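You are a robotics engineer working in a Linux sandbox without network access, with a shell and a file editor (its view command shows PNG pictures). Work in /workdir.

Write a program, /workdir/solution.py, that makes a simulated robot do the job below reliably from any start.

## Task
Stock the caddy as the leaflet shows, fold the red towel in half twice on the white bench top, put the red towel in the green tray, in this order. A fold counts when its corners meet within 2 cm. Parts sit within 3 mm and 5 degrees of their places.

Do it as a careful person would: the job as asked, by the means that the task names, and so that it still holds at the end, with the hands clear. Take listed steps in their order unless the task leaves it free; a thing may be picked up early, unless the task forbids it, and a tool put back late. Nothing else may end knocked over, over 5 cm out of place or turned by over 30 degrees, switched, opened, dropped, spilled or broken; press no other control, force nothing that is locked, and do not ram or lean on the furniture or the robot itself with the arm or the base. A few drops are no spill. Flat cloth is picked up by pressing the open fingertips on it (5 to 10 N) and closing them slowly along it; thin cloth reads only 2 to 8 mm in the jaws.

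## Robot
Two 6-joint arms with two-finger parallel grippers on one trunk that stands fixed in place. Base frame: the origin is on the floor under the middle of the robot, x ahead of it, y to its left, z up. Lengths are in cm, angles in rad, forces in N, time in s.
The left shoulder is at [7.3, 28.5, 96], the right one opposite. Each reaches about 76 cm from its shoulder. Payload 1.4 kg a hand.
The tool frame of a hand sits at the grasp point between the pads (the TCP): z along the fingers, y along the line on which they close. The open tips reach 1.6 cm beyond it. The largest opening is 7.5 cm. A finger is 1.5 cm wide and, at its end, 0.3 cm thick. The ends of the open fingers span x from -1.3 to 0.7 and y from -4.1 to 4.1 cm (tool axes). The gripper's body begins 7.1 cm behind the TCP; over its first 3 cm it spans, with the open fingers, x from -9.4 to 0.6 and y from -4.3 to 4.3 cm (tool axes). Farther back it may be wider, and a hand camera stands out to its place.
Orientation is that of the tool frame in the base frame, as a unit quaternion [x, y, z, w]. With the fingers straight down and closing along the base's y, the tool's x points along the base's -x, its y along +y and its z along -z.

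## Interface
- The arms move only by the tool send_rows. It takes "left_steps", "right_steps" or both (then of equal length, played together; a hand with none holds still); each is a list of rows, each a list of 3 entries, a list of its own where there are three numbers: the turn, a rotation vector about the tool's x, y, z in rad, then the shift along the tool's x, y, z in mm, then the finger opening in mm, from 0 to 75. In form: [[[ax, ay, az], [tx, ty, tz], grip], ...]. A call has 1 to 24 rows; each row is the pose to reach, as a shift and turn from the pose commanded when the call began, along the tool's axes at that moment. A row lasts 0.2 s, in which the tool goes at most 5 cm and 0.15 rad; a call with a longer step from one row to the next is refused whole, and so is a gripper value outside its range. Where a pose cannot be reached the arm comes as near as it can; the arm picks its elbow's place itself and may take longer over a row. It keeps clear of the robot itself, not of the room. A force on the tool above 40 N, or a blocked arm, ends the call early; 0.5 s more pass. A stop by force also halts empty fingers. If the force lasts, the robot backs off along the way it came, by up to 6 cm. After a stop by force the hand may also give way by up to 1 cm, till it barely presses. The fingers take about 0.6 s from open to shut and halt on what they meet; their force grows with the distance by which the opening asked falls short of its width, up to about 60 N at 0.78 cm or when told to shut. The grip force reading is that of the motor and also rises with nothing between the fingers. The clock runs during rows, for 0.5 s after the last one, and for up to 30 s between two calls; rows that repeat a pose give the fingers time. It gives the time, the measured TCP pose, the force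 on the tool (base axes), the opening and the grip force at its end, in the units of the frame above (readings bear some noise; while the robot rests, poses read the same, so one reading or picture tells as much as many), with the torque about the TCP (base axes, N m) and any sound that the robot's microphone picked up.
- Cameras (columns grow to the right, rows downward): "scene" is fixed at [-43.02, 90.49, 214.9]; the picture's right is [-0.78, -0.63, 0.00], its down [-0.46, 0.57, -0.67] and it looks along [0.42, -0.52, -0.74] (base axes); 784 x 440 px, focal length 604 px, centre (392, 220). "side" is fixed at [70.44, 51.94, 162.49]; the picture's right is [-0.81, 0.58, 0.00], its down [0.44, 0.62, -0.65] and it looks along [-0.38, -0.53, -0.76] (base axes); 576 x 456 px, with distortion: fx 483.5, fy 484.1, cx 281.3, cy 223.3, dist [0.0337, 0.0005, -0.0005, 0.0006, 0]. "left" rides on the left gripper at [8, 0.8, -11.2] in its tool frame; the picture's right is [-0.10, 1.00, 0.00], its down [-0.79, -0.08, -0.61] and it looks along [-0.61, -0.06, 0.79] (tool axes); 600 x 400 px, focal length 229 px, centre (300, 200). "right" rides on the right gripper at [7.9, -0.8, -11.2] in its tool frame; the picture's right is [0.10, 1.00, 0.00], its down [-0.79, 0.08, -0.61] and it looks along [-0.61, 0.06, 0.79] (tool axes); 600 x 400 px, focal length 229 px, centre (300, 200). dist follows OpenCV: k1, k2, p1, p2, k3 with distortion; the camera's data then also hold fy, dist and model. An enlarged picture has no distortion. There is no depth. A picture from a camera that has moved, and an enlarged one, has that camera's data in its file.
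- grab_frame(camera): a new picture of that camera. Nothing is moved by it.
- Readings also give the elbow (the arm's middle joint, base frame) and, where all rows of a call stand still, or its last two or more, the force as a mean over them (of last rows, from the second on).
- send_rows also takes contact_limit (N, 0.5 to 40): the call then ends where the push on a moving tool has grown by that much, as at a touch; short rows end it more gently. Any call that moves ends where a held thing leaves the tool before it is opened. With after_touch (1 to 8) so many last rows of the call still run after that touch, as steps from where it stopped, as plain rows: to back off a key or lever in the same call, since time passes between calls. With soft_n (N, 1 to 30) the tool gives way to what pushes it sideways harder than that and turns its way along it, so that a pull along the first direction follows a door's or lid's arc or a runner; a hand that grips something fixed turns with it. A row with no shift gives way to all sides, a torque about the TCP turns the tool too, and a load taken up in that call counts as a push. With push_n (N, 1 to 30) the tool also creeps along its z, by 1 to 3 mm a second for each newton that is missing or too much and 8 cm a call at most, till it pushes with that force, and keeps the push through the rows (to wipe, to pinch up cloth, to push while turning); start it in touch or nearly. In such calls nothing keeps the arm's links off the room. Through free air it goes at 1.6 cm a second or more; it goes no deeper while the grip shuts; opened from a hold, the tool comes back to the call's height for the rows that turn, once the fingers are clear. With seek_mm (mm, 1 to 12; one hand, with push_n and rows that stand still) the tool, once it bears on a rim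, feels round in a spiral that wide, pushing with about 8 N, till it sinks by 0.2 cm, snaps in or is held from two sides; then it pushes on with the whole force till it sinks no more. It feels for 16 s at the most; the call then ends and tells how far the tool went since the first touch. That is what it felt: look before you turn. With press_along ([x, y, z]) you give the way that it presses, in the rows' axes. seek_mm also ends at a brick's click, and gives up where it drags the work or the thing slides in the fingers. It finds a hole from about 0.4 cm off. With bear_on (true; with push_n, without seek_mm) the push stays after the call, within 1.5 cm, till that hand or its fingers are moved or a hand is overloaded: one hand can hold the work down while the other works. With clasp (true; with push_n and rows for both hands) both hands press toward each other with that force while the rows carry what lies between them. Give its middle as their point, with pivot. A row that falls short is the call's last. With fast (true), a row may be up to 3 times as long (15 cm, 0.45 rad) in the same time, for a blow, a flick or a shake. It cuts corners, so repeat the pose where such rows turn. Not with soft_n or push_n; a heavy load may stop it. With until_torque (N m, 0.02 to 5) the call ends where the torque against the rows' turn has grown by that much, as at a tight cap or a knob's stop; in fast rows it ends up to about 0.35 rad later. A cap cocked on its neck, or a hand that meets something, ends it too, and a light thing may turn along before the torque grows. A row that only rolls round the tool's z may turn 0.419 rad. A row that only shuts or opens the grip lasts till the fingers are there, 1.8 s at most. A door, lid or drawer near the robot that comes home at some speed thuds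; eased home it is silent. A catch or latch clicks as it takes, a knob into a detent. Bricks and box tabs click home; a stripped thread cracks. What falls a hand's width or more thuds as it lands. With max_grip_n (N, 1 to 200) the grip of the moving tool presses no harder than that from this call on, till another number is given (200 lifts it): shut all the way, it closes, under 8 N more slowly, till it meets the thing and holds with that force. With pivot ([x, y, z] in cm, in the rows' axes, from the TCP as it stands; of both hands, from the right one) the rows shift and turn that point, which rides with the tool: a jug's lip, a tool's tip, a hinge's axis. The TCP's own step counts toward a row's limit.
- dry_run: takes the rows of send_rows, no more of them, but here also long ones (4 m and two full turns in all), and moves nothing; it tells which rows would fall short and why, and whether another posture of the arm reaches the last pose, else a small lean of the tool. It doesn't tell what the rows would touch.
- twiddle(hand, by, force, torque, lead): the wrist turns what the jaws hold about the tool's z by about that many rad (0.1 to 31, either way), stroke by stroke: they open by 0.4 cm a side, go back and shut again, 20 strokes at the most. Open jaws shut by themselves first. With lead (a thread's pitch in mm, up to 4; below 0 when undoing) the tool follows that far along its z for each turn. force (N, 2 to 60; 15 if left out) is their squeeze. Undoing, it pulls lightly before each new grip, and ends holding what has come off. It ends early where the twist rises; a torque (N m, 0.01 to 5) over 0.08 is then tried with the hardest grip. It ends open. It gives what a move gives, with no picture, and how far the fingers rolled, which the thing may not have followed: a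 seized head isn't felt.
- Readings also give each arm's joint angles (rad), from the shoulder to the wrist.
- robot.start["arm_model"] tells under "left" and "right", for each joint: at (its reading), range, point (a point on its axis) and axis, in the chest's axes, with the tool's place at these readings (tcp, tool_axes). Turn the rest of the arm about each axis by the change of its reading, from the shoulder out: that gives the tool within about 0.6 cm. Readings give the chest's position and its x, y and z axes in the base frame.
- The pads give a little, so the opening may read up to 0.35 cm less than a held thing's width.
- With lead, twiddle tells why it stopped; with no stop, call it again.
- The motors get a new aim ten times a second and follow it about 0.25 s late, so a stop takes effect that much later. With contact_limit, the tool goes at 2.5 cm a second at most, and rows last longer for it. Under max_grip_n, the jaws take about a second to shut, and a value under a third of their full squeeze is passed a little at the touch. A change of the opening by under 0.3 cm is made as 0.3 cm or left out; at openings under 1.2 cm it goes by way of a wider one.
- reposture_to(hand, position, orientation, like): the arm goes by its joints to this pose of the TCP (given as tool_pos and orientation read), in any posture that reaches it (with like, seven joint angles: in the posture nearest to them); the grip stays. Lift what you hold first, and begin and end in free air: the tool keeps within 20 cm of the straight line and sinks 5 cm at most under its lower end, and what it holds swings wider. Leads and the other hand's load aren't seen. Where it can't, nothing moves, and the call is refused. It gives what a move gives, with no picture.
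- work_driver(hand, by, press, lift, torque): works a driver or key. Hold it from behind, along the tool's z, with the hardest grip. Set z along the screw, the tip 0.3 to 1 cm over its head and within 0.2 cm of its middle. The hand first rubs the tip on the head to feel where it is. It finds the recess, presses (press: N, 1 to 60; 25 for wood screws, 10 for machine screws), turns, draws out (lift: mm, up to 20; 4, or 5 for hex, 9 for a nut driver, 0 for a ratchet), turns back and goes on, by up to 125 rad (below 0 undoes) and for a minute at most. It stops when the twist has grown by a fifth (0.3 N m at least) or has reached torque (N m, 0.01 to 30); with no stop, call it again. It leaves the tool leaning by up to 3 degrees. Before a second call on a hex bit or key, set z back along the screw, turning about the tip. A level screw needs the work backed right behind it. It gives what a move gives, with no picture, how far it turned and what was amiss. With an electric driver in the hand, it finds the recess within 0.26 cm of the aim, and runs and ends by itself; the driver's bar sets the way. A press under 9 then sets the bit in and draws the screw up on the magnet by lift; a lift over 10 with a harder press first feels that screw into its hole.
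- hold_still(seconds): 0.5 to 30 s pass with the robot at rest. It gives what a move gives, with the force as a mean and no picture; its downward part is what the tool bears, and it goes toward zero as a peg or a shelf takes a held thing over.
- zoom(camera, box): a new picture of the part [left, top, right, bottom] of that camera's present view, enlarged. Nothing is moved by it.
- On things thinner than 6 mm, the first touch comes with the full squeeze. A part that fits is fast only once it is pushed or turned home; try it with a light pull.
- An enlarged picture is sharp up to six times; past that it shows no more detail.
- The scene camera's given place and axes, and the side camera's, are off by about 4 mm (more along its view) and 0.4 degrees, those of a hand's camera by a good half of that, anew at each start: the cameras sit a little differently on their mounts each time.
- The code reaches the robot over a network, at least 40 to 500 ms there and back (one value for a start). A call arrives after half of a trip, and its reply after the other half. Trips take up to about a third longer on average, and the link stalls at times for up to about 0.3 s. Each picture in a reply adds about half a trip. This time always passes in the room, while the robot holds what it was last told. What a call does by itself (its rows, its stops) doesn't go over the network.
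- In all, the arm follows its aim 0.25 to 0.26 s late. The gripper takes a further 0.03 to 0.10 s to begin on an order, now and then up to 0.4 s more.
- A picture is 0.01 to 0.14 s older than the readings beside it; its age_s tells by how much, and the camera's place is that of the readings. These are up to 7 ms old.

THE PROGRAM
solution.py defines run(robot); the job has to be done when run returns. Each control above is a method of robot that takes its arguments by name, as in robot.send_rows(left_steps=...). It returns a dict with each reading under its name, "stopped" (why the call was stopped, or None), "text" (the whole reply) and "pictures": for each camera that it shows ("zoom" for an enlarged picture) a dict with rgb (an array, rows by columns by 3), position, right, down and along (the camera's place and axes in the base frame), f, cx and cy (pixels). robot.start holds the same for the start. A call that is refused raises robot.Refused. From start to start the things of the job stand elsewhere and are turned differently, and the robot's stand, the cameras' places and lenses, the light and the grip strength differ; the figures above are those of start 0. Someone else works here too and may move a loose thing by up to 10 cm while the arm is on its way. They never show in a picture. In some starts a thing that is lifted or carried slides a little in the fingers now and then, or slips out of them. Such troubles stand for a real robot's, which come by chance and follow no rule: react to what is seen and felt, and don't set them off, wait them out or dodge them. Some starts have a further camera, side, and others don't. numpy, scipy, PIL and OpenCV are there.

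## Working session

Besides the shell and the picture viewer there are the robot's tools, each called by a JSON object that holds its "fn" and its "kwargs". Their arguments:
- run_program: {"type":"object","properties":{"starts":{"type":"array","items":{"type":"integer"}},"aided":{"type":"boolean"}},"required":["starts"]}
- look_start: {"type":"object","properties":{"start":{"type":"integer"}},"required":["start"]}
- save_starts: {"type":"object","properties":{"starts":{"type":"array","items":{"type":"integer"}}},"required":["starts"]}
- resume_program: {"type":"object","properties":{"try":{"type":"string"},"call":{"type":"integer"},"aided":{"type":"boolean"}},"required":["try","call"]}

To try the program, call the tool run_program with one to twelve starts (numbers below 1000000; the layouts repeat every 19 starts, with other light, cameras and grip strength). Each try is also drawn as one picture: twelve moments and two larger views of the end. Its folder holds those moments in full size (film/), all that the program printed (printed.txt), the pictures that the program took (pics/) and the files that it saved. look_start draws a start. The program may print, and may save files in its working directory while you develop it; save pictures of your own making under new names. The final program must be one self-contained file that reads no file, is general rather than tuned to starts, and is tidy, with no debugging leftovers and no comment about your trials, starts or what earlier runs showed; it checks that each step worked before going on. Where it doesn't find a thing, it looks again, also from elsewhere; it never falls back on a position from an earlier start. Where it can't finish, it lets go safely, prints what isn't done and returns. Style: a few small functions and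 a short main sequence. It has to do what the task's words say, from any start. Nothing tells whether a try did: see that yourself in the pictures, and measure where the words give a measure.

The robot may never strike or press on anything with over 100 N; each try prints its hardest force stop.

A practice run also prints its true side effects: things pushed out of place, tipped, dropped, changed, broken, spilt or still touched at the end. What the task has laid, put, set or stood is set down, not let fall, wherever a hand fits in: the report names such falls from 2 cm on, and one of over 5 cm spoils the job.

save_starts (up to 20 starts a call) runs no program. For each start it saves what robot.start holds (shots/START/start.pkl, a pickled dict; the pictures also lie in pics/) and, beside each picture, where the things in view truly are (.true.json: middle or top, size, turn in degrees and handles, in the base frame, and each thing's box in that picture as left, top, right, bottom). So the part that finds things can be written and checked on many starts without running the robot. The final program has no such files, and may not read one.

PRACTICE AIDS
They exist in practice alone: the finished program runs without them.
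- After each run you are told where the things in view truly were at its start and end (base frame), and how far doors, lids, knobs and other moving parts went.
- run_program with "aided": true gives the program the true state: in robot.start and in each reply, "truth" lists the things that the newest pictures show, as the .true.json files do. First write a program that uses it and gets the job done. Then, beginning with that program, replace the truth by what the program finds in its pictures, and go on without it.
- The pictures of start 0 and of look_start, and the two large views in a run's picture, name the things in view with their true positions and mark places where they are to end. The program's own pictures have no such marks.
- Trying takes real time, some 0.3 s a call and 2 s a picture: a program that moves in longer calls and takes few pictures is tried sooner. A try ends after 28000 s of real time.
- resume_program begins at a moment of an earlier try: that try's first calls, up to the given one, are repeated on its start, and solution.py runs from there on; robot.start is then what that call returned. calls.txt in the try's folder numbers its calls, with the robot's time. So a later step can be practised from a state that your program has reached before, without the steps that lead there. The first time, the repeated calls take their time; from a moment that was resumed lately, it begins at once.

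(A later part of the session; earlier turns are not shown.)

```bash
cd /workdir; ls; ls src dev; wc -l src/*.py dev/*.py; cat src/a_geometry.py src/b_vision.py
```

```text
__pycache__
dev
pics
runs
shots
solution.py
src
start0
v
dev:
build.sh
cal.pkl
cols.py
e1.py
e2.py
e3.py
e4.py
fit0.py
fit1.py
fr.py
hand.py
kin0.py
lib.py
mock.py
prof.py
prof2.py
prof3.py
prof4.py
show.py
t1.py
t2.py
t3.py
t4.py
t5.py
t6.py
t7.py
t8.py
tab.py
util.py
vw.py
wall.py
x0.py
xlog.py

src:
a_geometry.py
b_vision.py
c_rig.py
d_items.py
e_survey.py
f_plan.py
g_stock.py
i_cloth.py
   153 src/a_geometry.py
   214 src/b_vision.py
   149 src/c_rig.py
   178 src/d_items.py
   105 src/e_survey.py
    52 src/f_plan.py
   161 src/g_stock.py
    43 src/i_cloth.py
    36 dev/cols.py
    41 dev/e1.py
    24 dev/e2.py
   160 dev/e3.py
   121 dev/e4.py
    60 dev/fit0.py
    32 dev/fit1.py
    12 dev/fr.py
    21 dev/hand.py
    39 dev/kin0.py
    22 dev/lib.py
    52 dev/mock.py
    22 dev/prof.py
    21 dev/prof2.py
    25 dev/prof3.py
    35 dev/prof4.py
    14 dev/show.py
     9 dev/t1.py
    17 dev/t2.py
    13 dev/t3.py
    17 dev/t4.py
    22 dev/t5.py
    20 dev/t6.py
     6 dev/t7.py
    14 dev/t8.py
     5 dev/tab.py
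    27 dev/util.py
    24 dev/vw.py
    11 dev/wall.py
    55 dev/x0.py
    24 dev/xlog.py
  2056 total
"""Stock the caddy as the leaflet shows, fold the red towel twice and lay it in the green tray.

Lengths are in cm, in the base frame. A pose is a 4x4 matrix.
"""
import cv2
import numpy as np
from numpy.linalg import inv, norm
from scipy import ndimage
from scipy.spatial.transform import Rotation

BENCH = 74.0
UP = np.array([0.0, 0.0, 1.0])
SIDE = {"left": 1, "right": -1}


class Failed(Exception):
    """A step could not be done."""


# ---------------------------------------------------------------- geometry

def pose(place=(0, 0, 0), turn=(0, 0, 0)):
    """A pose from a place and a rotation vector or matrix."""
    T = np.eye(4)
    T[:3, 3] = place
    T[:3, :3] = turn if np.ndim(turn) == 2 else cv2.Rodrigues(np.array(turn, float))[0]
    return T


def twist(T):
    """The rotation vector and the shift of a pose."""
    return np.r_[Rotation.from_matrix(T[:3, :3]).as_rotvec(), T[:3, 3]]


def nudged(T, step):
    return T @ pose(step[3:], step[:3])


def shifted(T, by):
    return pose(by) @ T


def turned(T, turn, pivot):
    """The pose turned about a point by a rotation vector in base axes."""
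    return pose(pivot, turn) @ shifted(T, np.negative(pivot))


def raised(T, z):
    return shifted(T, UP * (z - T[2, 3]))


def angle_between(A, B):
    return np.degrees(norm(twist(inv(A) @ B)[:3]))


def apply(T, points):
    return np.asarray(points, float) @ T[:3, :3].T + T[:3, 3]


def unit(v):
    return v / (norm(v, axis=-1, keepdims=True) + 1e-9)


def heading(v):
    return np.degrees(np.arctan2(v[1], v[0]))


def ray(angle):
    return np.stack([np.cos(np.radians(angle)), np.sin(np.radians(angle))], -1)


def standing(xy, yaw=0.0, z=BENCH):
    return pose([xy[0], xy[1], z], UP * np.radians(yaw))


def tool(place, yaw=0.0, tilt=0.0, lean=0.0):
    """A tool pose: fingers down, camera looking along yaw, tips swung forward by tilt and sideways by lean."""
    R = Rotation.from_euler("ZYX", [yaw, -tilt, lean], degrees=True).as_matrix()
    return pose(place, R @ np.diag([-1.0, 1.0, -1.0]))


def grid(*axes):
    return np.stack(np.meshgrid(*axes, indexing="ij"), -1)


# ---------------------------------------------------------------- arm model

SHOULDER, UPPER, FORE, WRIST, TCP = 2.0, 26.4, (24.5, 6.0), 7.4, (4.4, 0.0, 16.63)
JOINT_LOW = np.array([-2.5, -1.45, 0.5, -1.48, 0.15, -1.97])
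JOINT_HIGH = np.array([2.5, 2.0, 2.8, 1.48, 3.0, 1.97])
FOOT = {hand: pose((6, 30 * side, 96)) for hand, side in SIDE.items()}


def forward(q):
    """The tool's pose from the arm's foot, for joints swing, shoulder, elbow, pitch, side and roll."""
    T = pose(turn=(0, 0, q[0])) @ pose((SHOULDER, 0, 0), (0, q[1], 0))
    T = T @ pose((0, 0, UPPER), (0, q[2] - np.pi / 2, 0)) @ pose((FORE[0], 0, FORE[1]), (0, q[3], 0))
    T = T @ pose((WRIST, 0, 0), (0, 0, q[4] - np.pi / 2)) @ pose(turn=(0, np.pi / 2, 0))
    return T @ pose(turn=(0, 0, q[5])) @ pose(TCP)


def inverse(T):
    """The joints for a tool pose from the arm's foot; beyond its reach the elbow is straight."""
    x, z = T[:3, 0], T[:3, 2]
    wrist = apply(T, np.negative(TCP))
    swing = np.arctan2(wrist[1], wrist[0])
    out = np.array([np.cos(swing), np.sin(swing), 0])
    pitch = np.arctan2(-z[2], z @ out)
    side = np.arcsin(np.clip(z[1] * out[0] - z[0] * out[1], -1, 1))
    far = np.hypot(*wrist[:2]) - SHOULDER - WRIST * np.cos(pitch)
    high = wrist[2] + WRIST * np.sin(pitch)
    fore = np.hypot(*FORE)
    bend = np.arccos(np.clip((far ** 2 + high ** 2 - UPPER ** 2 - fore ** 2) / (2 * UPPER * fore), -1, 1))
    shoulder = np.arctan2(far, high) - np.arctan2(fore * np.sin(bend), UPPER + fore * np.cos(bend))
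    elbow = bend + np.arctan2(FORE[1], FORE[0])
    under = -np.sin(pitch) * out - np.cos(pitch) * UP
    roll = np.arctan2(np.linalg.det([x, z, under]), x @ under)
    return np.array([swing, shoulder, elbow, pitch - shoulder - elbow + np.pi / 2, np.pi / 2 + side, roll])


def joints(hand, T):
    return inverse(inv(FOOT[hand]) @ T)


def reachable(hand, T):
    q = joints(hand, T)
    return bool((q > JOINT_LOW).all() and (q < JOINT_HIGH).all())


def within_reach(hand, T, most=70, pivot=None):
    """The pose with the fingers swung away from the arm's foot just far enough to reach it."""
    axis = np.cross(unit((T[:3, 3] - FOOT[hand][:3, 3]) * [1, 1, 0]), UP)
    for angle in np.radians(np.arange(0, most + 1, 1.5)):
        swung = turned(T, angle * axis, T[:3, 3] if pivot is None else pivot)
        if reachable(hand, swung):
            return swung
    raise Failed(f"{T[:3, 3].round()} is out of the {hand} hand's reach")


def finger_points(opening, side):
    z = np.arange(1.6, -6.3, -0.65)
    front = np.interp(-z, [-1.6, 3.1, 4.9], [-0.7, -4.6, -9.2])
    thick = np.interp(-z, [-1.6, 6.2], [0.35, 2.9])
    return np.array([(x, side * (opening / 2 + t), at) for at, f, full in zip(z, front, thick)
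                     for x in np.linspace(f, 0.6, int(2.6 - f / 1.2)) for t in (0, full)])


def hand_points(hand, opening):
    """Points over the fingers, the palm and the camera, in the tool's frame."""
    palm = grid(np.linspace(-9.4, 0.6, 9), np.linspace(-4.3, 4.3, 9), [-6.2, -9.5]).reshape(-1, 3)
    camera = grid([6.3, 8, 9.7], np.array([-1.4, 0, 1.4]) + 0.8 * SIDE[hand], [-9.5, -11.2, -12.9]).reshape(-1, 3)
    stalk = grid(np.arange(1, 7), [0], [-11.5]).reshape(-1, 3)
    return np.concatenate([finger_points(opening, -1), finger_points(opening, 1), palm, camera, stalk])


# ---------------------------------------------------------------- pictures

# Colours as (red over green, blue over yellow), in logarithms against the bench top, with their spread.
COLOURS = {"horn": (1.05, -0.65, 0.2), "lotion": (0.62, -1.1, 0.16), "spray": (0.3, 0.55, 0.2),
           "teal": (-0.7, 0.45, 0.17), "grey": (-0.09, 0.2, 0.09), "pink": (0.48, 0.04, 0.12),
           "green": (-0.55, -0.08, 0.18), "blue": (-0.4, 0.7, 0.17), "yellow": (0.17, -1.15, 0.16),
           "towel": (0.55, -0.25, 0.22), "tray": (-0.45, -0.08, 0.18)}


def camera_pose(picture):
    axes = np.stack([picture["right"], picture["down"], picture["along"]], 1)
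    return pose(picture["position"], Rotation.from_matrix(axes).as_matrix())


class View:
    """A picture with its camera's pose."""

    def __init__(self, camera, picture, T, white):
        self.camera, self.rgb = camera, picture["rgb"].astype(np.float32)
        self.read, self.T, self.f = camera_pose(picture), T, picture["f"]
        self.centre = np.array([picture["cx"], picture["cy"]])
        self.size = np.array(self.rgb.shape[1::-1])
        self.white = self.bench_colour() if white is None else white
        r, g, b = np.log((cv2.GaussianBlur(self.rgb, (0, 0), 0.7) + 15) / (self.white + 15)).transpose(2, 0, 1).astype(np.float32)
        self.hue = np.dstack([r - g, b - (r + g) / 2])
        self.light = (r + g + b) / 3
        self.maps, self.free = {}, np.ones(self.light.shape, np.uint8)

    def bench_colour(self):
        uv = self.project(grid(np.arange(36, 70), np.arange(-55, 56), [BENCH])[:, :, 0])
        seen = self.sample(self.rgb, uv).reshape(-1, 3)
        pale = seen[(seen.min(1) > 0.6 * seen.max(1)) & (seen.mean(1) > 70)]
        return np.median(pale if len(pale) > 20 else self.rgb.reshape(-1, 3), 0)

    def project(self, points):
        p = apply(inv(self.T), points)
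        return self.centre + self.f * p[..., :2] / np.maximum(p[..., 2:], 0.5)

    def rays(self, uv):
        d = (np.asarray(uv) - self.centre) / self.f
        return np.concatenate([d, np.ones_like(d[..., :1])], -1) @ self.T[:3, :3].T

    def on_level(self, uv, z):
        d = self.rays(uv)
        return self.T[:3, 3] + d * (z - self.T[2, 3]) / np.minimum(d[..., 2:], -0.01)

    def inside(self, uv, margin=2):
        return ((uv > margin) & (uv < self.size - margin)).all(-1)

    def hide(self, points):
        """Mark the part of the picture that a convex thing covers."""
        cv2.fillConvexPoly(self.free, cv2.convexHull(np.clip(self.project(points), -2e4, 2e4).astype(np.int32)), 0)

    def hide_hand(self, from_camera, opening):
        palm = grid([-9.4, 1.2], [-4.6, 4.6], [-6.0, -13.0]).reshape(-1, 3)
        for part in (finger_points(opening, -1), finger_points(opening, 1), palm):
            self.hide(apply(self.T @ from_camera, part))

    def clear(self, uv):
        u, v = np.moveaxis(np.clip(uv, 0, self.size - 1).astype(int), -1, 0)
        return self.inside(uv) & (self.free[v, u] > 0)

    @staticmethod
    def sample(image, uv):
        return cv2.remap(image, np.clip(uv - 0.5, -9e3, 9e3).astype(np.float32), None, cv2.INTER_LINEAR)

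    def like(self, colour):
        """For each pixel, how much it looks like the colour, from 0 to 1."""
        if colour == "pale" and colour not in self.maps:
            self.maps[colour] = np.clip(2.2 - norm(self.hue, axis=2) / 0.2, 0, 1) * np.clip(self.light * 4 + 3, 0, 1)
        if colour not in self.maps:
            *hue, spread = COLOURS[colour]
            u = unit(np.array(hue))
            along, across = self.hue @ u / norm(hue), self.hue @ [-u[1], u[0]]
            alike = np.clip((along - 0.3) / 0.4, 0, 1) * np.exp(-0.5 * (across / spread) ** 2)
            if colour == "grey":
                alike *= np.clip(3.2 - along, 0, 1) * np.clip((self.light + 1.15) / 0.2, 0, 1)
            self.maps[colour] = alike.astype(np.float32)
        return self.maps[colour]


def find_edges(view, colour, uv, normal, reach):
    """Along each normal, the distance in pixels to where the colour ends, and how plain that edge is."""
    steps = np.arange(-np.ceil(reach) - 4, np.ceil(reach) + 4.1, 0.5)
    line = uv[:, None] + normal[:, None] * steps[:, None]
    aside = normal[:, None, ::-1] * [1, -1]
    rgb = sum(view.sample(view.rgb, line + k * aside) for k in (-1, 0, 1)) / (3 * view.white.mean())
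    sharp = norm(ndimage.gaussian_filter1d(rgb, 1.6, 1, order=1), axis=2)
    if colour:
        fall = -ndimage.gaussian_filter1d(view.sample(view.like(colour), line), 4, 1, order=1)
        score = np.clip(fall * 14, 0, 1) * sharp
    else:
        score = sharp
    k = (score * np.exp(-0.5 * (steps / reach) ** 2))[:, 8:-8].argmax(1) + 8
    rows = np.arange(len(uv))
    a, b, c = (sharp[rows, k + i] for i in (-1, 0, 1))
    fine = np.clip((a - c) / np.minimum(2 * (a - 2 * b + c), -1e-6), -1.5, 1.5)
    plain = np.clip(score[rows, k] / 0.012 - 0.3, 0, 1) * view.inside(line[:, 0]) * view.inside(line[:, -1])
    return steps[k] + fine / 2, plain


def fit_outline(view, outline, T0, prior, reach, guess=None):
    """Refine a thing's pose T0 from its edges, which lie within reach of where the guess puts them.

    outline(eye) gives (colour, points, outward normals) in the thing's frame; prior is the covariance
    of a twist in that frame. Returns the twist, its covariance and the share of the edges that fit.
    """
    x = np.zeros(6) if guess is None else twist(inv(T0) @ guess)
    known = inv(prior + 1e-10 * np.eye(6))
    scale = view.f / norm(view.T[:3, 3] - T0[:3, 3])
    blur = max(0.6, view.f / 700)
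    for width in np.geomspace(max(reach * scale, 3), 2.5 * blur, 6):
        T = nudged(T0, x)
        points, found, normals, weights = [], [], [], []
        for colour, P, N in outline(apply(inv(T), view.T[:3, 3])):
            uv = view.project(apply(T, P[:, 0]))
            if not view.inside(uv).any():
                continue
            normal = unit(view.project(apply(T, P[:, 1])) - uv)[:, ::-1] * [1, -1]
            normal *= np.sign(((view.project(apply(T, P[:, 0] + 0.02 * N)) - uv) * normal).sum(1, keepdims=True))
            off, plain = find_edges(view, colour, uv, normal, width)
            keep = view.inside(uv, 6) & view.clear(uv + 3 * normal) & view.clear(uv - 3 * normal)
            points.append(P[keep, 0])
            found.append((uv + normal * off[:, None])[keep])
            normals.append(normal[keep])
            weights.append(plain[keep])
        if sum(map(len, points)) < 10:
            return x * 0, prior, 0.0
        points, found, normals, weights = map(np.concatenate, (points, found, normals, weights))

        def miss(x):
            return ((view.project(apply(nudged(T0, x), points)) - found) * normals).sum(1)

        J = np.stack([(miss(x + d) - miss(x)) / 1e-4 for d in 1e-4 * np.eye(6)], 1)
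        noise = max(blur, width / 3) ** 2 * max(1, len(points) / 40)
        for _ in range(5):
            r = miss(x)
            w = weights / (1 + (r / (0.35 * width)) ** 2) ** 2 / noise
            information = J.T @ (J * w[:, None]) + known
            x = x - np.linalg.solve(information, J.T @ (w * r) + known @ x)
    return x, inv(information), float(np.mean(weights * (abs(miss(x)) < 2 * blur)))


# ---------------------------------------------------------------- the caddy

# Pockets in the leaflet's order: place in the caddy's frame (on its top, x toward the back row) and radius.
POCKETS = {"spray": (6.2, -7.0, 1.85), "lotion": (6.2, 0.0, 2.35), "horn": (6.2, 7.0, 2.1),
           "grey": (0.0, -5.0, None), "teal": (0.0, 5.0, None),
           "yellow": (-5.8, -8.1, 1.4), "blue": (-5.8, -2.7, 1.4), "green": (-5.8, 2.7, 1.4), "pink": (-5.8, 8.1, 1.4)}
CADDY, SLOT, RIM, POCKET_DEPTH, WOOD = (9.5, 11.0, 3.0), (1.2, 4.2), 0.4, 2.2, (0.17, -0.35)


def rim(name, out):
    """Points round a pocket, that far out from its edge, and their outward normals."""
    x, y, radius = POCKETS[name]
    if radius:
        N = np.c_[ray(np.arange(0, 360, 12)), np.zeros(30)]
        return [x, y, 0] + N * (radius + out), N
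    long = [(s * (SLOT[0] + out), t, 0, s, 0, 0) for s in (-1, 1) for t in np.linspace(-3.9, 3.9, 12)]
    short = [(t, s * (SLOT[1] + out), 0, 0, s, 0) for s in (-1, 1) for t in np.linspace(-0.9, 0.9, 5)]
    both = np.array(long + short)
    return [x, y, 0] + both[:, :3], both[:, 3:]


def segments(points, along):
    """Short pieces of an edge: each point with a second one a little farther along the edge."""
    return np.stack([points, points + 0.02 * np.asarray(along)], 1)


def rims_outline(names):
    parts = []
    for name in names:
        (inner, N), (outer, _) = rim(name, 0), rim(name, RIM)
        along = np.cross(np.r_[N, N], UP)
        parts.append((name, segments(np.r_[inner, outer], along), np.r_[-N, N]))
    return lambda eye: parts


def caddy_template(filled, yaw, cell):
    """The caddy from above, in hue and lightness, with a strip of bench round it."""
    axis = np.arange(-12.5, 12.51, cell)
    p = grid(axis, axis) @ standing((0, 0), yaw)[:2, :2]
    image = np.zeros((len(axis), len(axis), 3), np.float32)
    image[(abs(p) < CADDY[:2]).all(-1)] = (*WOOD, -0.2)
    for name, (x, y, radius) in POCKETS.items():
        out = norm(p - (x, y), axis=-1) - radius if radius else (abs(p - (x, y)) - SLOT).max(-1)
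        image[out < RIM] = (*COLOURS[name][:2], -0.5)
        if name not in filled:
            image[out < 0] = (*WOOD, -0.8)
    return image


def search_caddy(view, filled, near, span, yaws):
    """The caddy's pose where it fits the picture best, and how well it does."""
    cell = 0.25

    def detail(image):
        return cv2.GaussianBlur(image, (0, 0), 0.3 / cell) - 0.8 * cv2.GaussianBlur(image, (0, 0), 1.5 / cell)

    axis = np.arange(-span - 12.5, span + 12.51, cell)
    plane = grid(near[0] + axis, near[1] + axis, [BENCH + CADDY[2]])[:, :, 0]
    uv = view.project(plane)
    seen = detail(view.sample(np.dstack([view.hue, view.light]), uv)) * view.clear(uv)[..., None]
    seen = (np.tanh(seen * 3) + 0.01 * np.sin(plane * 9)).astype(np.float32)
    best = -1.0, None
    for yaw in yaws:
        template = np.tanh(detail(caddy_template(filled, yaw, cell)) * 3)
        score = cv2.matchTemplate(seen, template, cv2.TM_CCOEFF_NORMED)
        i, j = np.add(np.unravel_index(score.argmax(), score.shape), len(template) // 2)
        if score.max() > best[0]:
            best = float(score.max()), standing(plane[i, j], yaw, BENCH + CADDY[2])
    return best[::-1]
```

```bash
cd /workdir; cat src/c_rig.py src/d_items.py
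```

```text
# ---------------------------------------------------------------- the robot

# What the pictures have to show: each arm's joint offsets, foot and camera mount; the fixed cameras' places;
# the play that differs from one picture to the next; and the caddy's place and turn.
SPREAD = {"left": [0.015, 0.015, 0.015, 0.04, 0.03, 0.05] + [0.008] * 3 + [0.4] * 3 + [0.004] * 3 + [0.2] * 3,
          "scene": [0.007] * 3 + [0.4, 0.4, 0.8], "play": [0.003] * 3 + [0.07] * 3, "caddy": [5.0, 5.0, 10.0]}
SPREAD.update(right=SPREAD["left"], side=SPREAD["scene"])
ENDS = np.cumsum([len(v) for v in SPREAD.values()])
PART = {name: slice(end - len(SPREAD[name]), end) for name, end in zip(SPREAD, ENDS)}


class Calibration:
    """A Kalman filter for the gap between the readings and the truth, fed with pictures of the caddy."""

    def __init__(self, mounts):
        self.mounts = mounts
        self.errors = np.zeros(ENDS[-1])
        self.doubt = np.diag(np.concatenate(list(SPREAD.values())) ** 2)

    def reset(self, part, value=0.0):
        self.errors[PART[part]] = value
        self.doubt[PART[part]] = self.doubt[:, PART[part]] = 0
        self.doubt[PART[part], PART[part]] = np.diag(np.square(SPREAD[part]))

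    def true_tool(self, hand, read, errors=None):
        e = (self.errors if errors is None else errors)[PART[hand]]
        q = joints(hand, read)
        return nudged(FOOT[hand], e[6:12]) @ forward(q + e[:6]) @ inv(FOOT[hand] @ forward(q)) @ read

    def read_tool(self, hand, true):
        read = true
        for _ in range(3):
            read = read @ inv(self.true_tool(hand, read)) @ true
        return read

    def camera(self, name, read, errors=None):
        e = self.errors if errors is None else errors
        if name in SIDE:
            read = self.true_tool(name, read @ inv(self.mounts[name]), e) @ self.mounts[name]
        return nudged(read, e[PART[name]][-6:] + e[PART["play"]])

    def caddy(self, errors=None):
        x, y, yaw = (self.errors if errors is None else errors)[PART["caddy"]]
        return standing((x, y), yaw, BENCH + CADDY[2])

    def learn(self, view, guess=None, nudge=0.0):
        """Fit the pockets' rims, which may have been nudged, and learn from it. Returns the share of edges that fit."""
        def seen(errors):
            return inv(self.camera(view.camera, view.read, errors)) @ self.caddy(errors)

        self.reset("play")
        self.doubt[PART["caddy"], PART["caddy"]] += np.diag(np.square([nudge, nudge, 3 * nudge]))
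        view.T, before = self.camera(view.camera, view.read), seen(self.errors)
        H = np.stack([twist(inv(before) @ seen(self.errors + d)) / 1e-4 for d in 1e-4 * np.eye(ENDS[-1])], 1)
        prior = H @ self.doubt @ H.T
        x, left, share = fit_outline(view, rims_outline(POCKETS), self.caddy(), prior, 0.45, guess)
        if share > 0.3:
            gain = self.doubt @ H.T @ inv(prior)
            self.errors += gain @ x
            self.doubt -= gain @ (prior - left) @ gain.T
            view.T = self.caddy() @ inv(nudged(before, x))
            self.reset("play")
        return share


class Rig(Calibration):
    """The robot, moved and read in true poses."""

    def __init__(self, robot):
        self.robot, self.now, self.lenses = robot, robot.start, robot.start["pictures"]
        super().__init__({hand: inv(self.read(hand)) @ camera_pose(self.lenses[hand]) for hand in SIDE})
        self.opening = {hand: 7.5 for hand in SIDE}
        self.whites = {}

    def read(self, hand):
        return pose(self.now[hand + "_tool_pos"], Rotation.from_quat(self.now[hand + "_orientation"]).as_matrix())

    def at(self, hand):
        return self.true_tool(hand, self.read(hand))

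    def width(self, hand):
        return self.now[hand + "_width"]

    def send(self, paths, openings=None, **options):
        """Play each hand's poses, the first being where it is. Returns why it stopped, if it did.

        Rows count from the last command, so whatever the arm hangs behind that is made up for on the way.
        """
        for first in range(0, len(next(iter(paths.values()))) - 1, 24):
            rows = {}
            for hand, path in paths.items():
                grips = [self.opening[hand]] * len(path) if openings is None else openings
                steps = [twist(inv(path[first]) @ T) for T in path[first + 1:first + 25]]
                rows[hand + "_steps"] = [[s[:3].tolist(), (10 * s[3:]).tolist(), 10 * float(grip)]
                                         for s, grip in zip(steps, grips[first:])]
                self.opening[hand] = grips[first + len(steps) - 1]
            self.now = self.robot.send_rows(**rows, **options)
            if self.now["stopped"]:
                return self.now["stopped"]
        return None

    def move(self, goals, speed=18.0, by_joints=False):
        """Take each hand through its true poses, together, in straight lines or joint by joint."""
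        paths = {hand: [self.read(hand)] for hand in goals}
        for targets in zip(*goals.values()):
            legs = {hand: leg(hand, paths[hand][-1], self.read_tool(hand, T), by_joints)
                    for hand, T in zip(goals, targets)}
            steps = np.array([twist(inv(at(t)) @ at(t + 0.1)) for at in legs.values() for t in np.arange(10) / 10])
            count = int(10 * max(norm(steps[:, :3], axis=1).max() / 0.13, norm(steps[:, 3:], axis=1).max() * 5 / speed))
            for hand, at in legs.items():
                paths[hand] += [at(t) for t in np.linspace(0, 1, count + 2)[1:]]
        return self.send(paths)

    def grip(self, hands, openings, **options):
        return self.send({hand: [np.eye(4)] * (len(openings) + 1) for hand in hands}, openings, **options)

    def look(self, camera, points=None):
        """A picture from a camera: enlarged round the points, if any are given."""
        lens = self.lenses[camera]
        size = np.array(lens["rgb"].shape[1::-1])
        if points is None and camera in SIDE:
            return self.view(camera, self.robot.grab_frame(camera=camera)["pictures"][camera])
        box = [0, 0, *(size - 1)]
        if points is not None:
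            read = self.read(camera) @ self.mounts[camera] if camera in SIDE else camera_pose(lens)
            p = apply(inv(self.camera(camera, read)), points).reshape(-1, 3)
            uv = np.clip([lens["cx"], lens["cy"]] + lens["f"] * p[:, :2] / np.maximum(p[:, 2:], 0.5), 0, size)
            half = size / 2 * np.clip((np.ptp(uv, axis=0) / size).max() * 1.1, 0.2, 0.99)
            middle = np.clip((uv.min(0) + uv.max(0)) / 2, half + 0.5, size - half - 0.5)
            box = [*(middle - half), *(middle + half)]
        return self.view(camera, self.robot.zoom(camera=camera, box=[float(v) for v in box])["pictures"]["zoom"])

    def view(self, camera, picture):
        view = View(camera, picture, self.camera(camera, camera_pose(picture)), self.whites.get(camera))
        self.whites[camera] = view.white
        if camera in SIDE:
            view.hide_hand(inv(self.mounts[camera]), self.width(camera))
        return view


def leg(hand, start, end, by_joints):
    """The way from one pose to another, as a function of its share done."""
    if not by_joints:
        step = twist(inv(start) @ end)
        return lambda t: nudged(start, t * step)
    a, b = joints(hand, start), joints(hand, end)
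    return lambda t: FOOT[hand] @ forward(a + t * (b - a))


# ---------------------------------------------------------------- the things to stock

# Round things as cylinders from the label up, each (radius, bottom, top, coloured, rounding of the top edge).
# A wax block as half its thickness, half its length and its height.
ZINC = [(1.3, 1.35, 3.5, True, 0), (1.27, 4.7, 7.1, True, 0.2)]
STACKS = {"spray": [(1.75, 1.95, 7.4, True, 0), (1.085, 8.74, 10.9, False, 0.24)],
          "lotion": [(2.25, 2.44, 8.6, True, 0), (1.28, 10.22, 12.0, False, 0.24)],
          "horn": [(2.0, 1.74, 6.3, True, 0), (0.76, 7.6, 9.1, False, 0), (1.78, 12.48, 12.5, True, 0.02)],
          "yellow": ZINC, "blue": ZINC, "green": ZINC, "pink": ZINC}
WAX, WAX_BAND, WAX_ROUND = (1.11, 4.1, 5.5), 2.37, 0.42
GRIP_HEIGHT = {"spray": 6.6, "lotion": 7.7, "horn": 6.7, "grey": 5.3, "teal": 5.3,
               "yellow": 6.0, "blue": 6.0, "green": 6.0, "pink": 6.0}


def thickness(name):
    return 2 * (STACKS[name][0][0] if name in STACKS else WAX[0])


def height(name):
    return STACKS[name][-1][2] if name in STACKS else WAX[2]


def gap(points, T, half, radius, top):
    """How far points are from an upright box with rounded edges."""
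    p = apply(inv(T), points)
    flat = abs(p[..., :2]) - half
    both = np.stack([norm(np.maximum(flat, 0), axis=-1) + np.minimum(flat.max(-1), 0) - radius, p[..., 2] - top], -1)
    return norm(np.maximum(both, 0), axis=-1) + np.minimum(both.max(-1), 0)


def solids(name, T):
    if name in STACKS:
        return [(T, (0, 0), radius, min(top + 0.9, height(name))) for radius, _, top, *_ in STACKS[name]]
    return [(T, WAX[:2], 0, WAX[2])]


def round_outline(name, eye):
    """The edges of a round thing that are seen from a place in its frame."""
    parts = []
    for radius, bottom, top, coloured, rounding in STACKS[name]:
        colour, flank = name if coloured else None, np.degrees(np.arccos(min(radius / norm(eye[:2]), 1)))
        levels = np.linspace(bottom, top - rounding, 8 if parts else 16)
        N = np.repeat(np.c_[ray(heading(eye) + np.array([-flank, flank])), [0, 0]], len(levels), 0)
        sides = colour, segments(radius * N + np.tile(levels, 2)[:, None] * UP, UP), N
        N = np.c_[ray(heading(eye) + np.linspace(-0.85, 0.85, 20) * flank), np.zeros(20)]
        hem = None if parts else name, segments(radius * N + bottom * UP, np.cross(N, UP)), np.tile(-UP, (20, 1))
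        parts += [hem] if top - bottom < 1 else [sides] if parts and coloured else [sides, hem]
    N = np.c_[ray(heading(eye) + np.linspace(110, 250, 20)), np.zeros(20)]
    core = (radius - rounding) * N + (top - rounding) * UP
    return parts + [(colour, *rounded_edge(core, np.cross(N, UP), N + UP, rounding, eye))]


def rounded_edge(core, along, outward, rounding, eye):
    """The outline of an edge that is rounded about a line of points, and its normals."""
    N = unit(np.cross(along, core - eye))
    N *= np.sign((N * outward).sum(-1, keepdims=True))
    return segments(core + rounding * N, along), N


def wax_outline(name, eye):
    """The same for a wax block: its outline, and the borders of its band on the faces in sight."""
    axes, centre = np.eye(3), UP * WAX[2] / 2
    half = np.array(WAX) - centre
    faces = [(k, s) for k in range(3) for s in (-1, 1)]
    seen = [(k, s) for k, s in faces if s * (eye - centre)[k] > half[k] - WAX_ROUND]
    parts = []
    for k, s in seen:
        for j, t in [(j, t) for j, t in faces if j != k and (j, t) not in seen]:
            i, outward = 3 - j - k, s * axes[k] + t * axes[j]
            run = np.linspace(-1, 1, int(5 * half[i]) + 2) * (half[i] - WAX_ROUND)
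            core = centre + (half - WAX_ROUND) * outward + run[:, None] * axes[i]
            P, N = rounded_edge(core, axes[i], outward, WAX_ROUND, eye)
            banded = abs(core[:, 1]) < WAX_BAND
            parts += [(colour, P[which], N[which]) for colour, which in ((name, banded), (None, ~banded)) if which.any()]
        for t in (-1, 1) if k != 1 and s * (eye - centre)[k] > half[k] + 2 else ():
            run = np.linspace(-1, 1, 10)[:, None] * (half[2 - k] - WAX_ROUND) * axes[2 - k]
            border = centre + s * half * axes[k] + t * WAX_BAND * axes[1] + run
            parts.append((name, segments(border, axes[2 - k]), np.tile(t * axes[1], (10, 1))))
    return parts


def item_outline(name, T=np.eye(4)):
    """The outline of a thing that has the pose T in the frame to be fitted."""
    def outline(eye):
        parts = (round_outline if name in STACKS else wax_outline)(name, apply(inv(T), eye))
        return [(colour, apply(T, P), N @ T[:3, :3].T) for colour, P, N in parts]
    return outline


def hull(name, T, margin=0.0, bottom=0.0):
    """Points round a thing, from some height up."""
    if name not in STACKS:
        x, y = np.add(WAX[:2], margin)
        return apply(T, grid([-x, x], [-y, y], [bottom, WAX[2] + margin]).reshape(-1, 3))
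    rings = [(STACKS[name][0][0], bottom)] + [(radius, min(top + 0.9, height(name))) for radius, _, top, *_ in STACKS[name]]
    return apply(T, [(*(radius + margin) * d, z) for radius, z in rings for d in ray(np.arange(0, 360, 20))])


def round_evidence(view, name, feet, yaw):
    """How much a round thing seems to stand at each place, and how much of it is in sight there."""
    radius, bottom, top, *_ = STACKS[name][0]
    top = height(name) if STACKS[name] is ZINC else top
    toward = unit((view.T[:3, 3] - feet) * [1, 1, 0])
    aside = np.cross(UP, toward)

    def look(spots):
        uv = view.project(np.stack([feet + a * toward + b * aside + z * UP for a, b, z in spots], 1))
        return view.sample(view.like(name), uv).mean(1), view.clear(uv).mean(1)

    levels = np.linspace(bottom + 0.5, top - 0.3, 5)
    inner, seen = look([(a * radius, b * radius, z) for a, b in ((1, 0), (0.5, 0.7), (0.5, -0.7)) for z in levels])
    flanks, _ = look([(0, b * (radius + 0.7), z) for b in (-1, 1) for z in levels])
    ends, _ = look([(radius + 0.5, 0, 0), (-STACKS[name][-1][0] - 0.5, 0, height(name) + 0.5)])
    return inner - 0.8 * flanks - 0.4 * ends, seen


def wax_evidence(view, name, feet, yaw):
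    """The same for a wax block: a coloured band between two pale ends."""
    R = standing((0, 0), yaw)[:3, :3]
    face = np.sign((view.T[:3, 3] - feet) @ R[:, 0])[:, None] * R[:, 0]

    def look(image, ys):
        spots = [feet + face * x + y * R[:, 1] + z * UP for y in ys for x, z in ((-0.5, 5.5), (0.5, 5.5), (1.1, 4.7))]
        uv = view.project(np.stack(spots, 1))
        return view.sample(image, uv).mean(1), view.clear(uv).mean(1)

    band, seen = look(view.like(name), (-1.6, 0, 1.6))
    dark, _ = look(view.light, (-1.6, 0, 1.6))
    pale = np.minimum(*[look(view.like("pale"), (s * 2.9, s * 3.5))[0] for s in (-1, 1)])
    light = np.minimum(*[look(view.light, (s * 2.9, s * 3.5))[0] for s in (-1, 1)])
    return np.sqrt(band) * pale * np.clip((light - dark) / 0.45, 0, 1), seen


def candidates(views, name, places, count):
    """The poses among the places, well apart, at which the views show most of a thing's colours."""
    feet = np.c_[places, np.full(len(places), BENCH)]
    middle = feet + UP * 5
    feet = feet[sum(view.sample(view.like(name), view.project(middle[:, None]))[:, 0] for view in views) > 0.15]
    if not len(feet):
        return []
    yaws, scores = [0] if name in STACKS else range(0, 180, 10), []
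    for yaw in yaws:
        found = np.array([(round_evidence if name in STACKS else wax_evidence)(view, name, feet, yaw) for view in views])
        weight = np.clip(found[:, 1] * 2.5 - 1.5, 0, 1)
        scores.append((found[:, 0] * weight).sum(0) / (weight.sum(0) + 0.5))
    scores, poses = np.array(scores), []
    while len(poses) < count and scores.max() > 0.1:
        k, i = np.unravel_index(scores.argmax(), scores.shape)
        poses.append(standing(feet[i], yaws[k]))
        scores[:, norm(feet - feet[i], axis=1) < 1.6] = 0
    return poses


def fit_standing(view, name, T):
    """Fit a thing that stands near a pose. Returns its pose and the share of its edges that fit."""
    spread = [0.006, 0.006, 0 if name in STACKS else 0.15, 1.0, 1.0, 0.15]
    x, _, share = fit_outline(view, item_outline(name), T, np.diag(np.square(spread)), 0.7)
    F = nudged(T, x)
    middle = apply(F, UP * GRIP_HEIGHT[name])
    return standing(middle, heading(F[:, 0])), share


def in_sight(view, name, T):
    return view.clear(view.project(hull(name, T))).mean() > 0.75


def search_item(views, name, places, count=3):
    """The pose among the places at which a thing's edges fit the views best, and how well they do."""
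    best = 0.0, None
    for T in candidates(views, name, places, count):
        fits = [fit_standing(view, name, T) for view in views if in_sight(view, name, T)]
        for F, _ in fits:
            alike = [(G, share) for G, share in fits if norm(G[:2, 3] - F[:2, 3]) < 0.8]
            score = sum(share for _, share in alike) / (0.5 + 0.5 * len(fits))
            best = max(best, (score, max(alike, key=lambda fit: fit[1])[0]), key=lambda option: option[0])
    return best[::-1]
```

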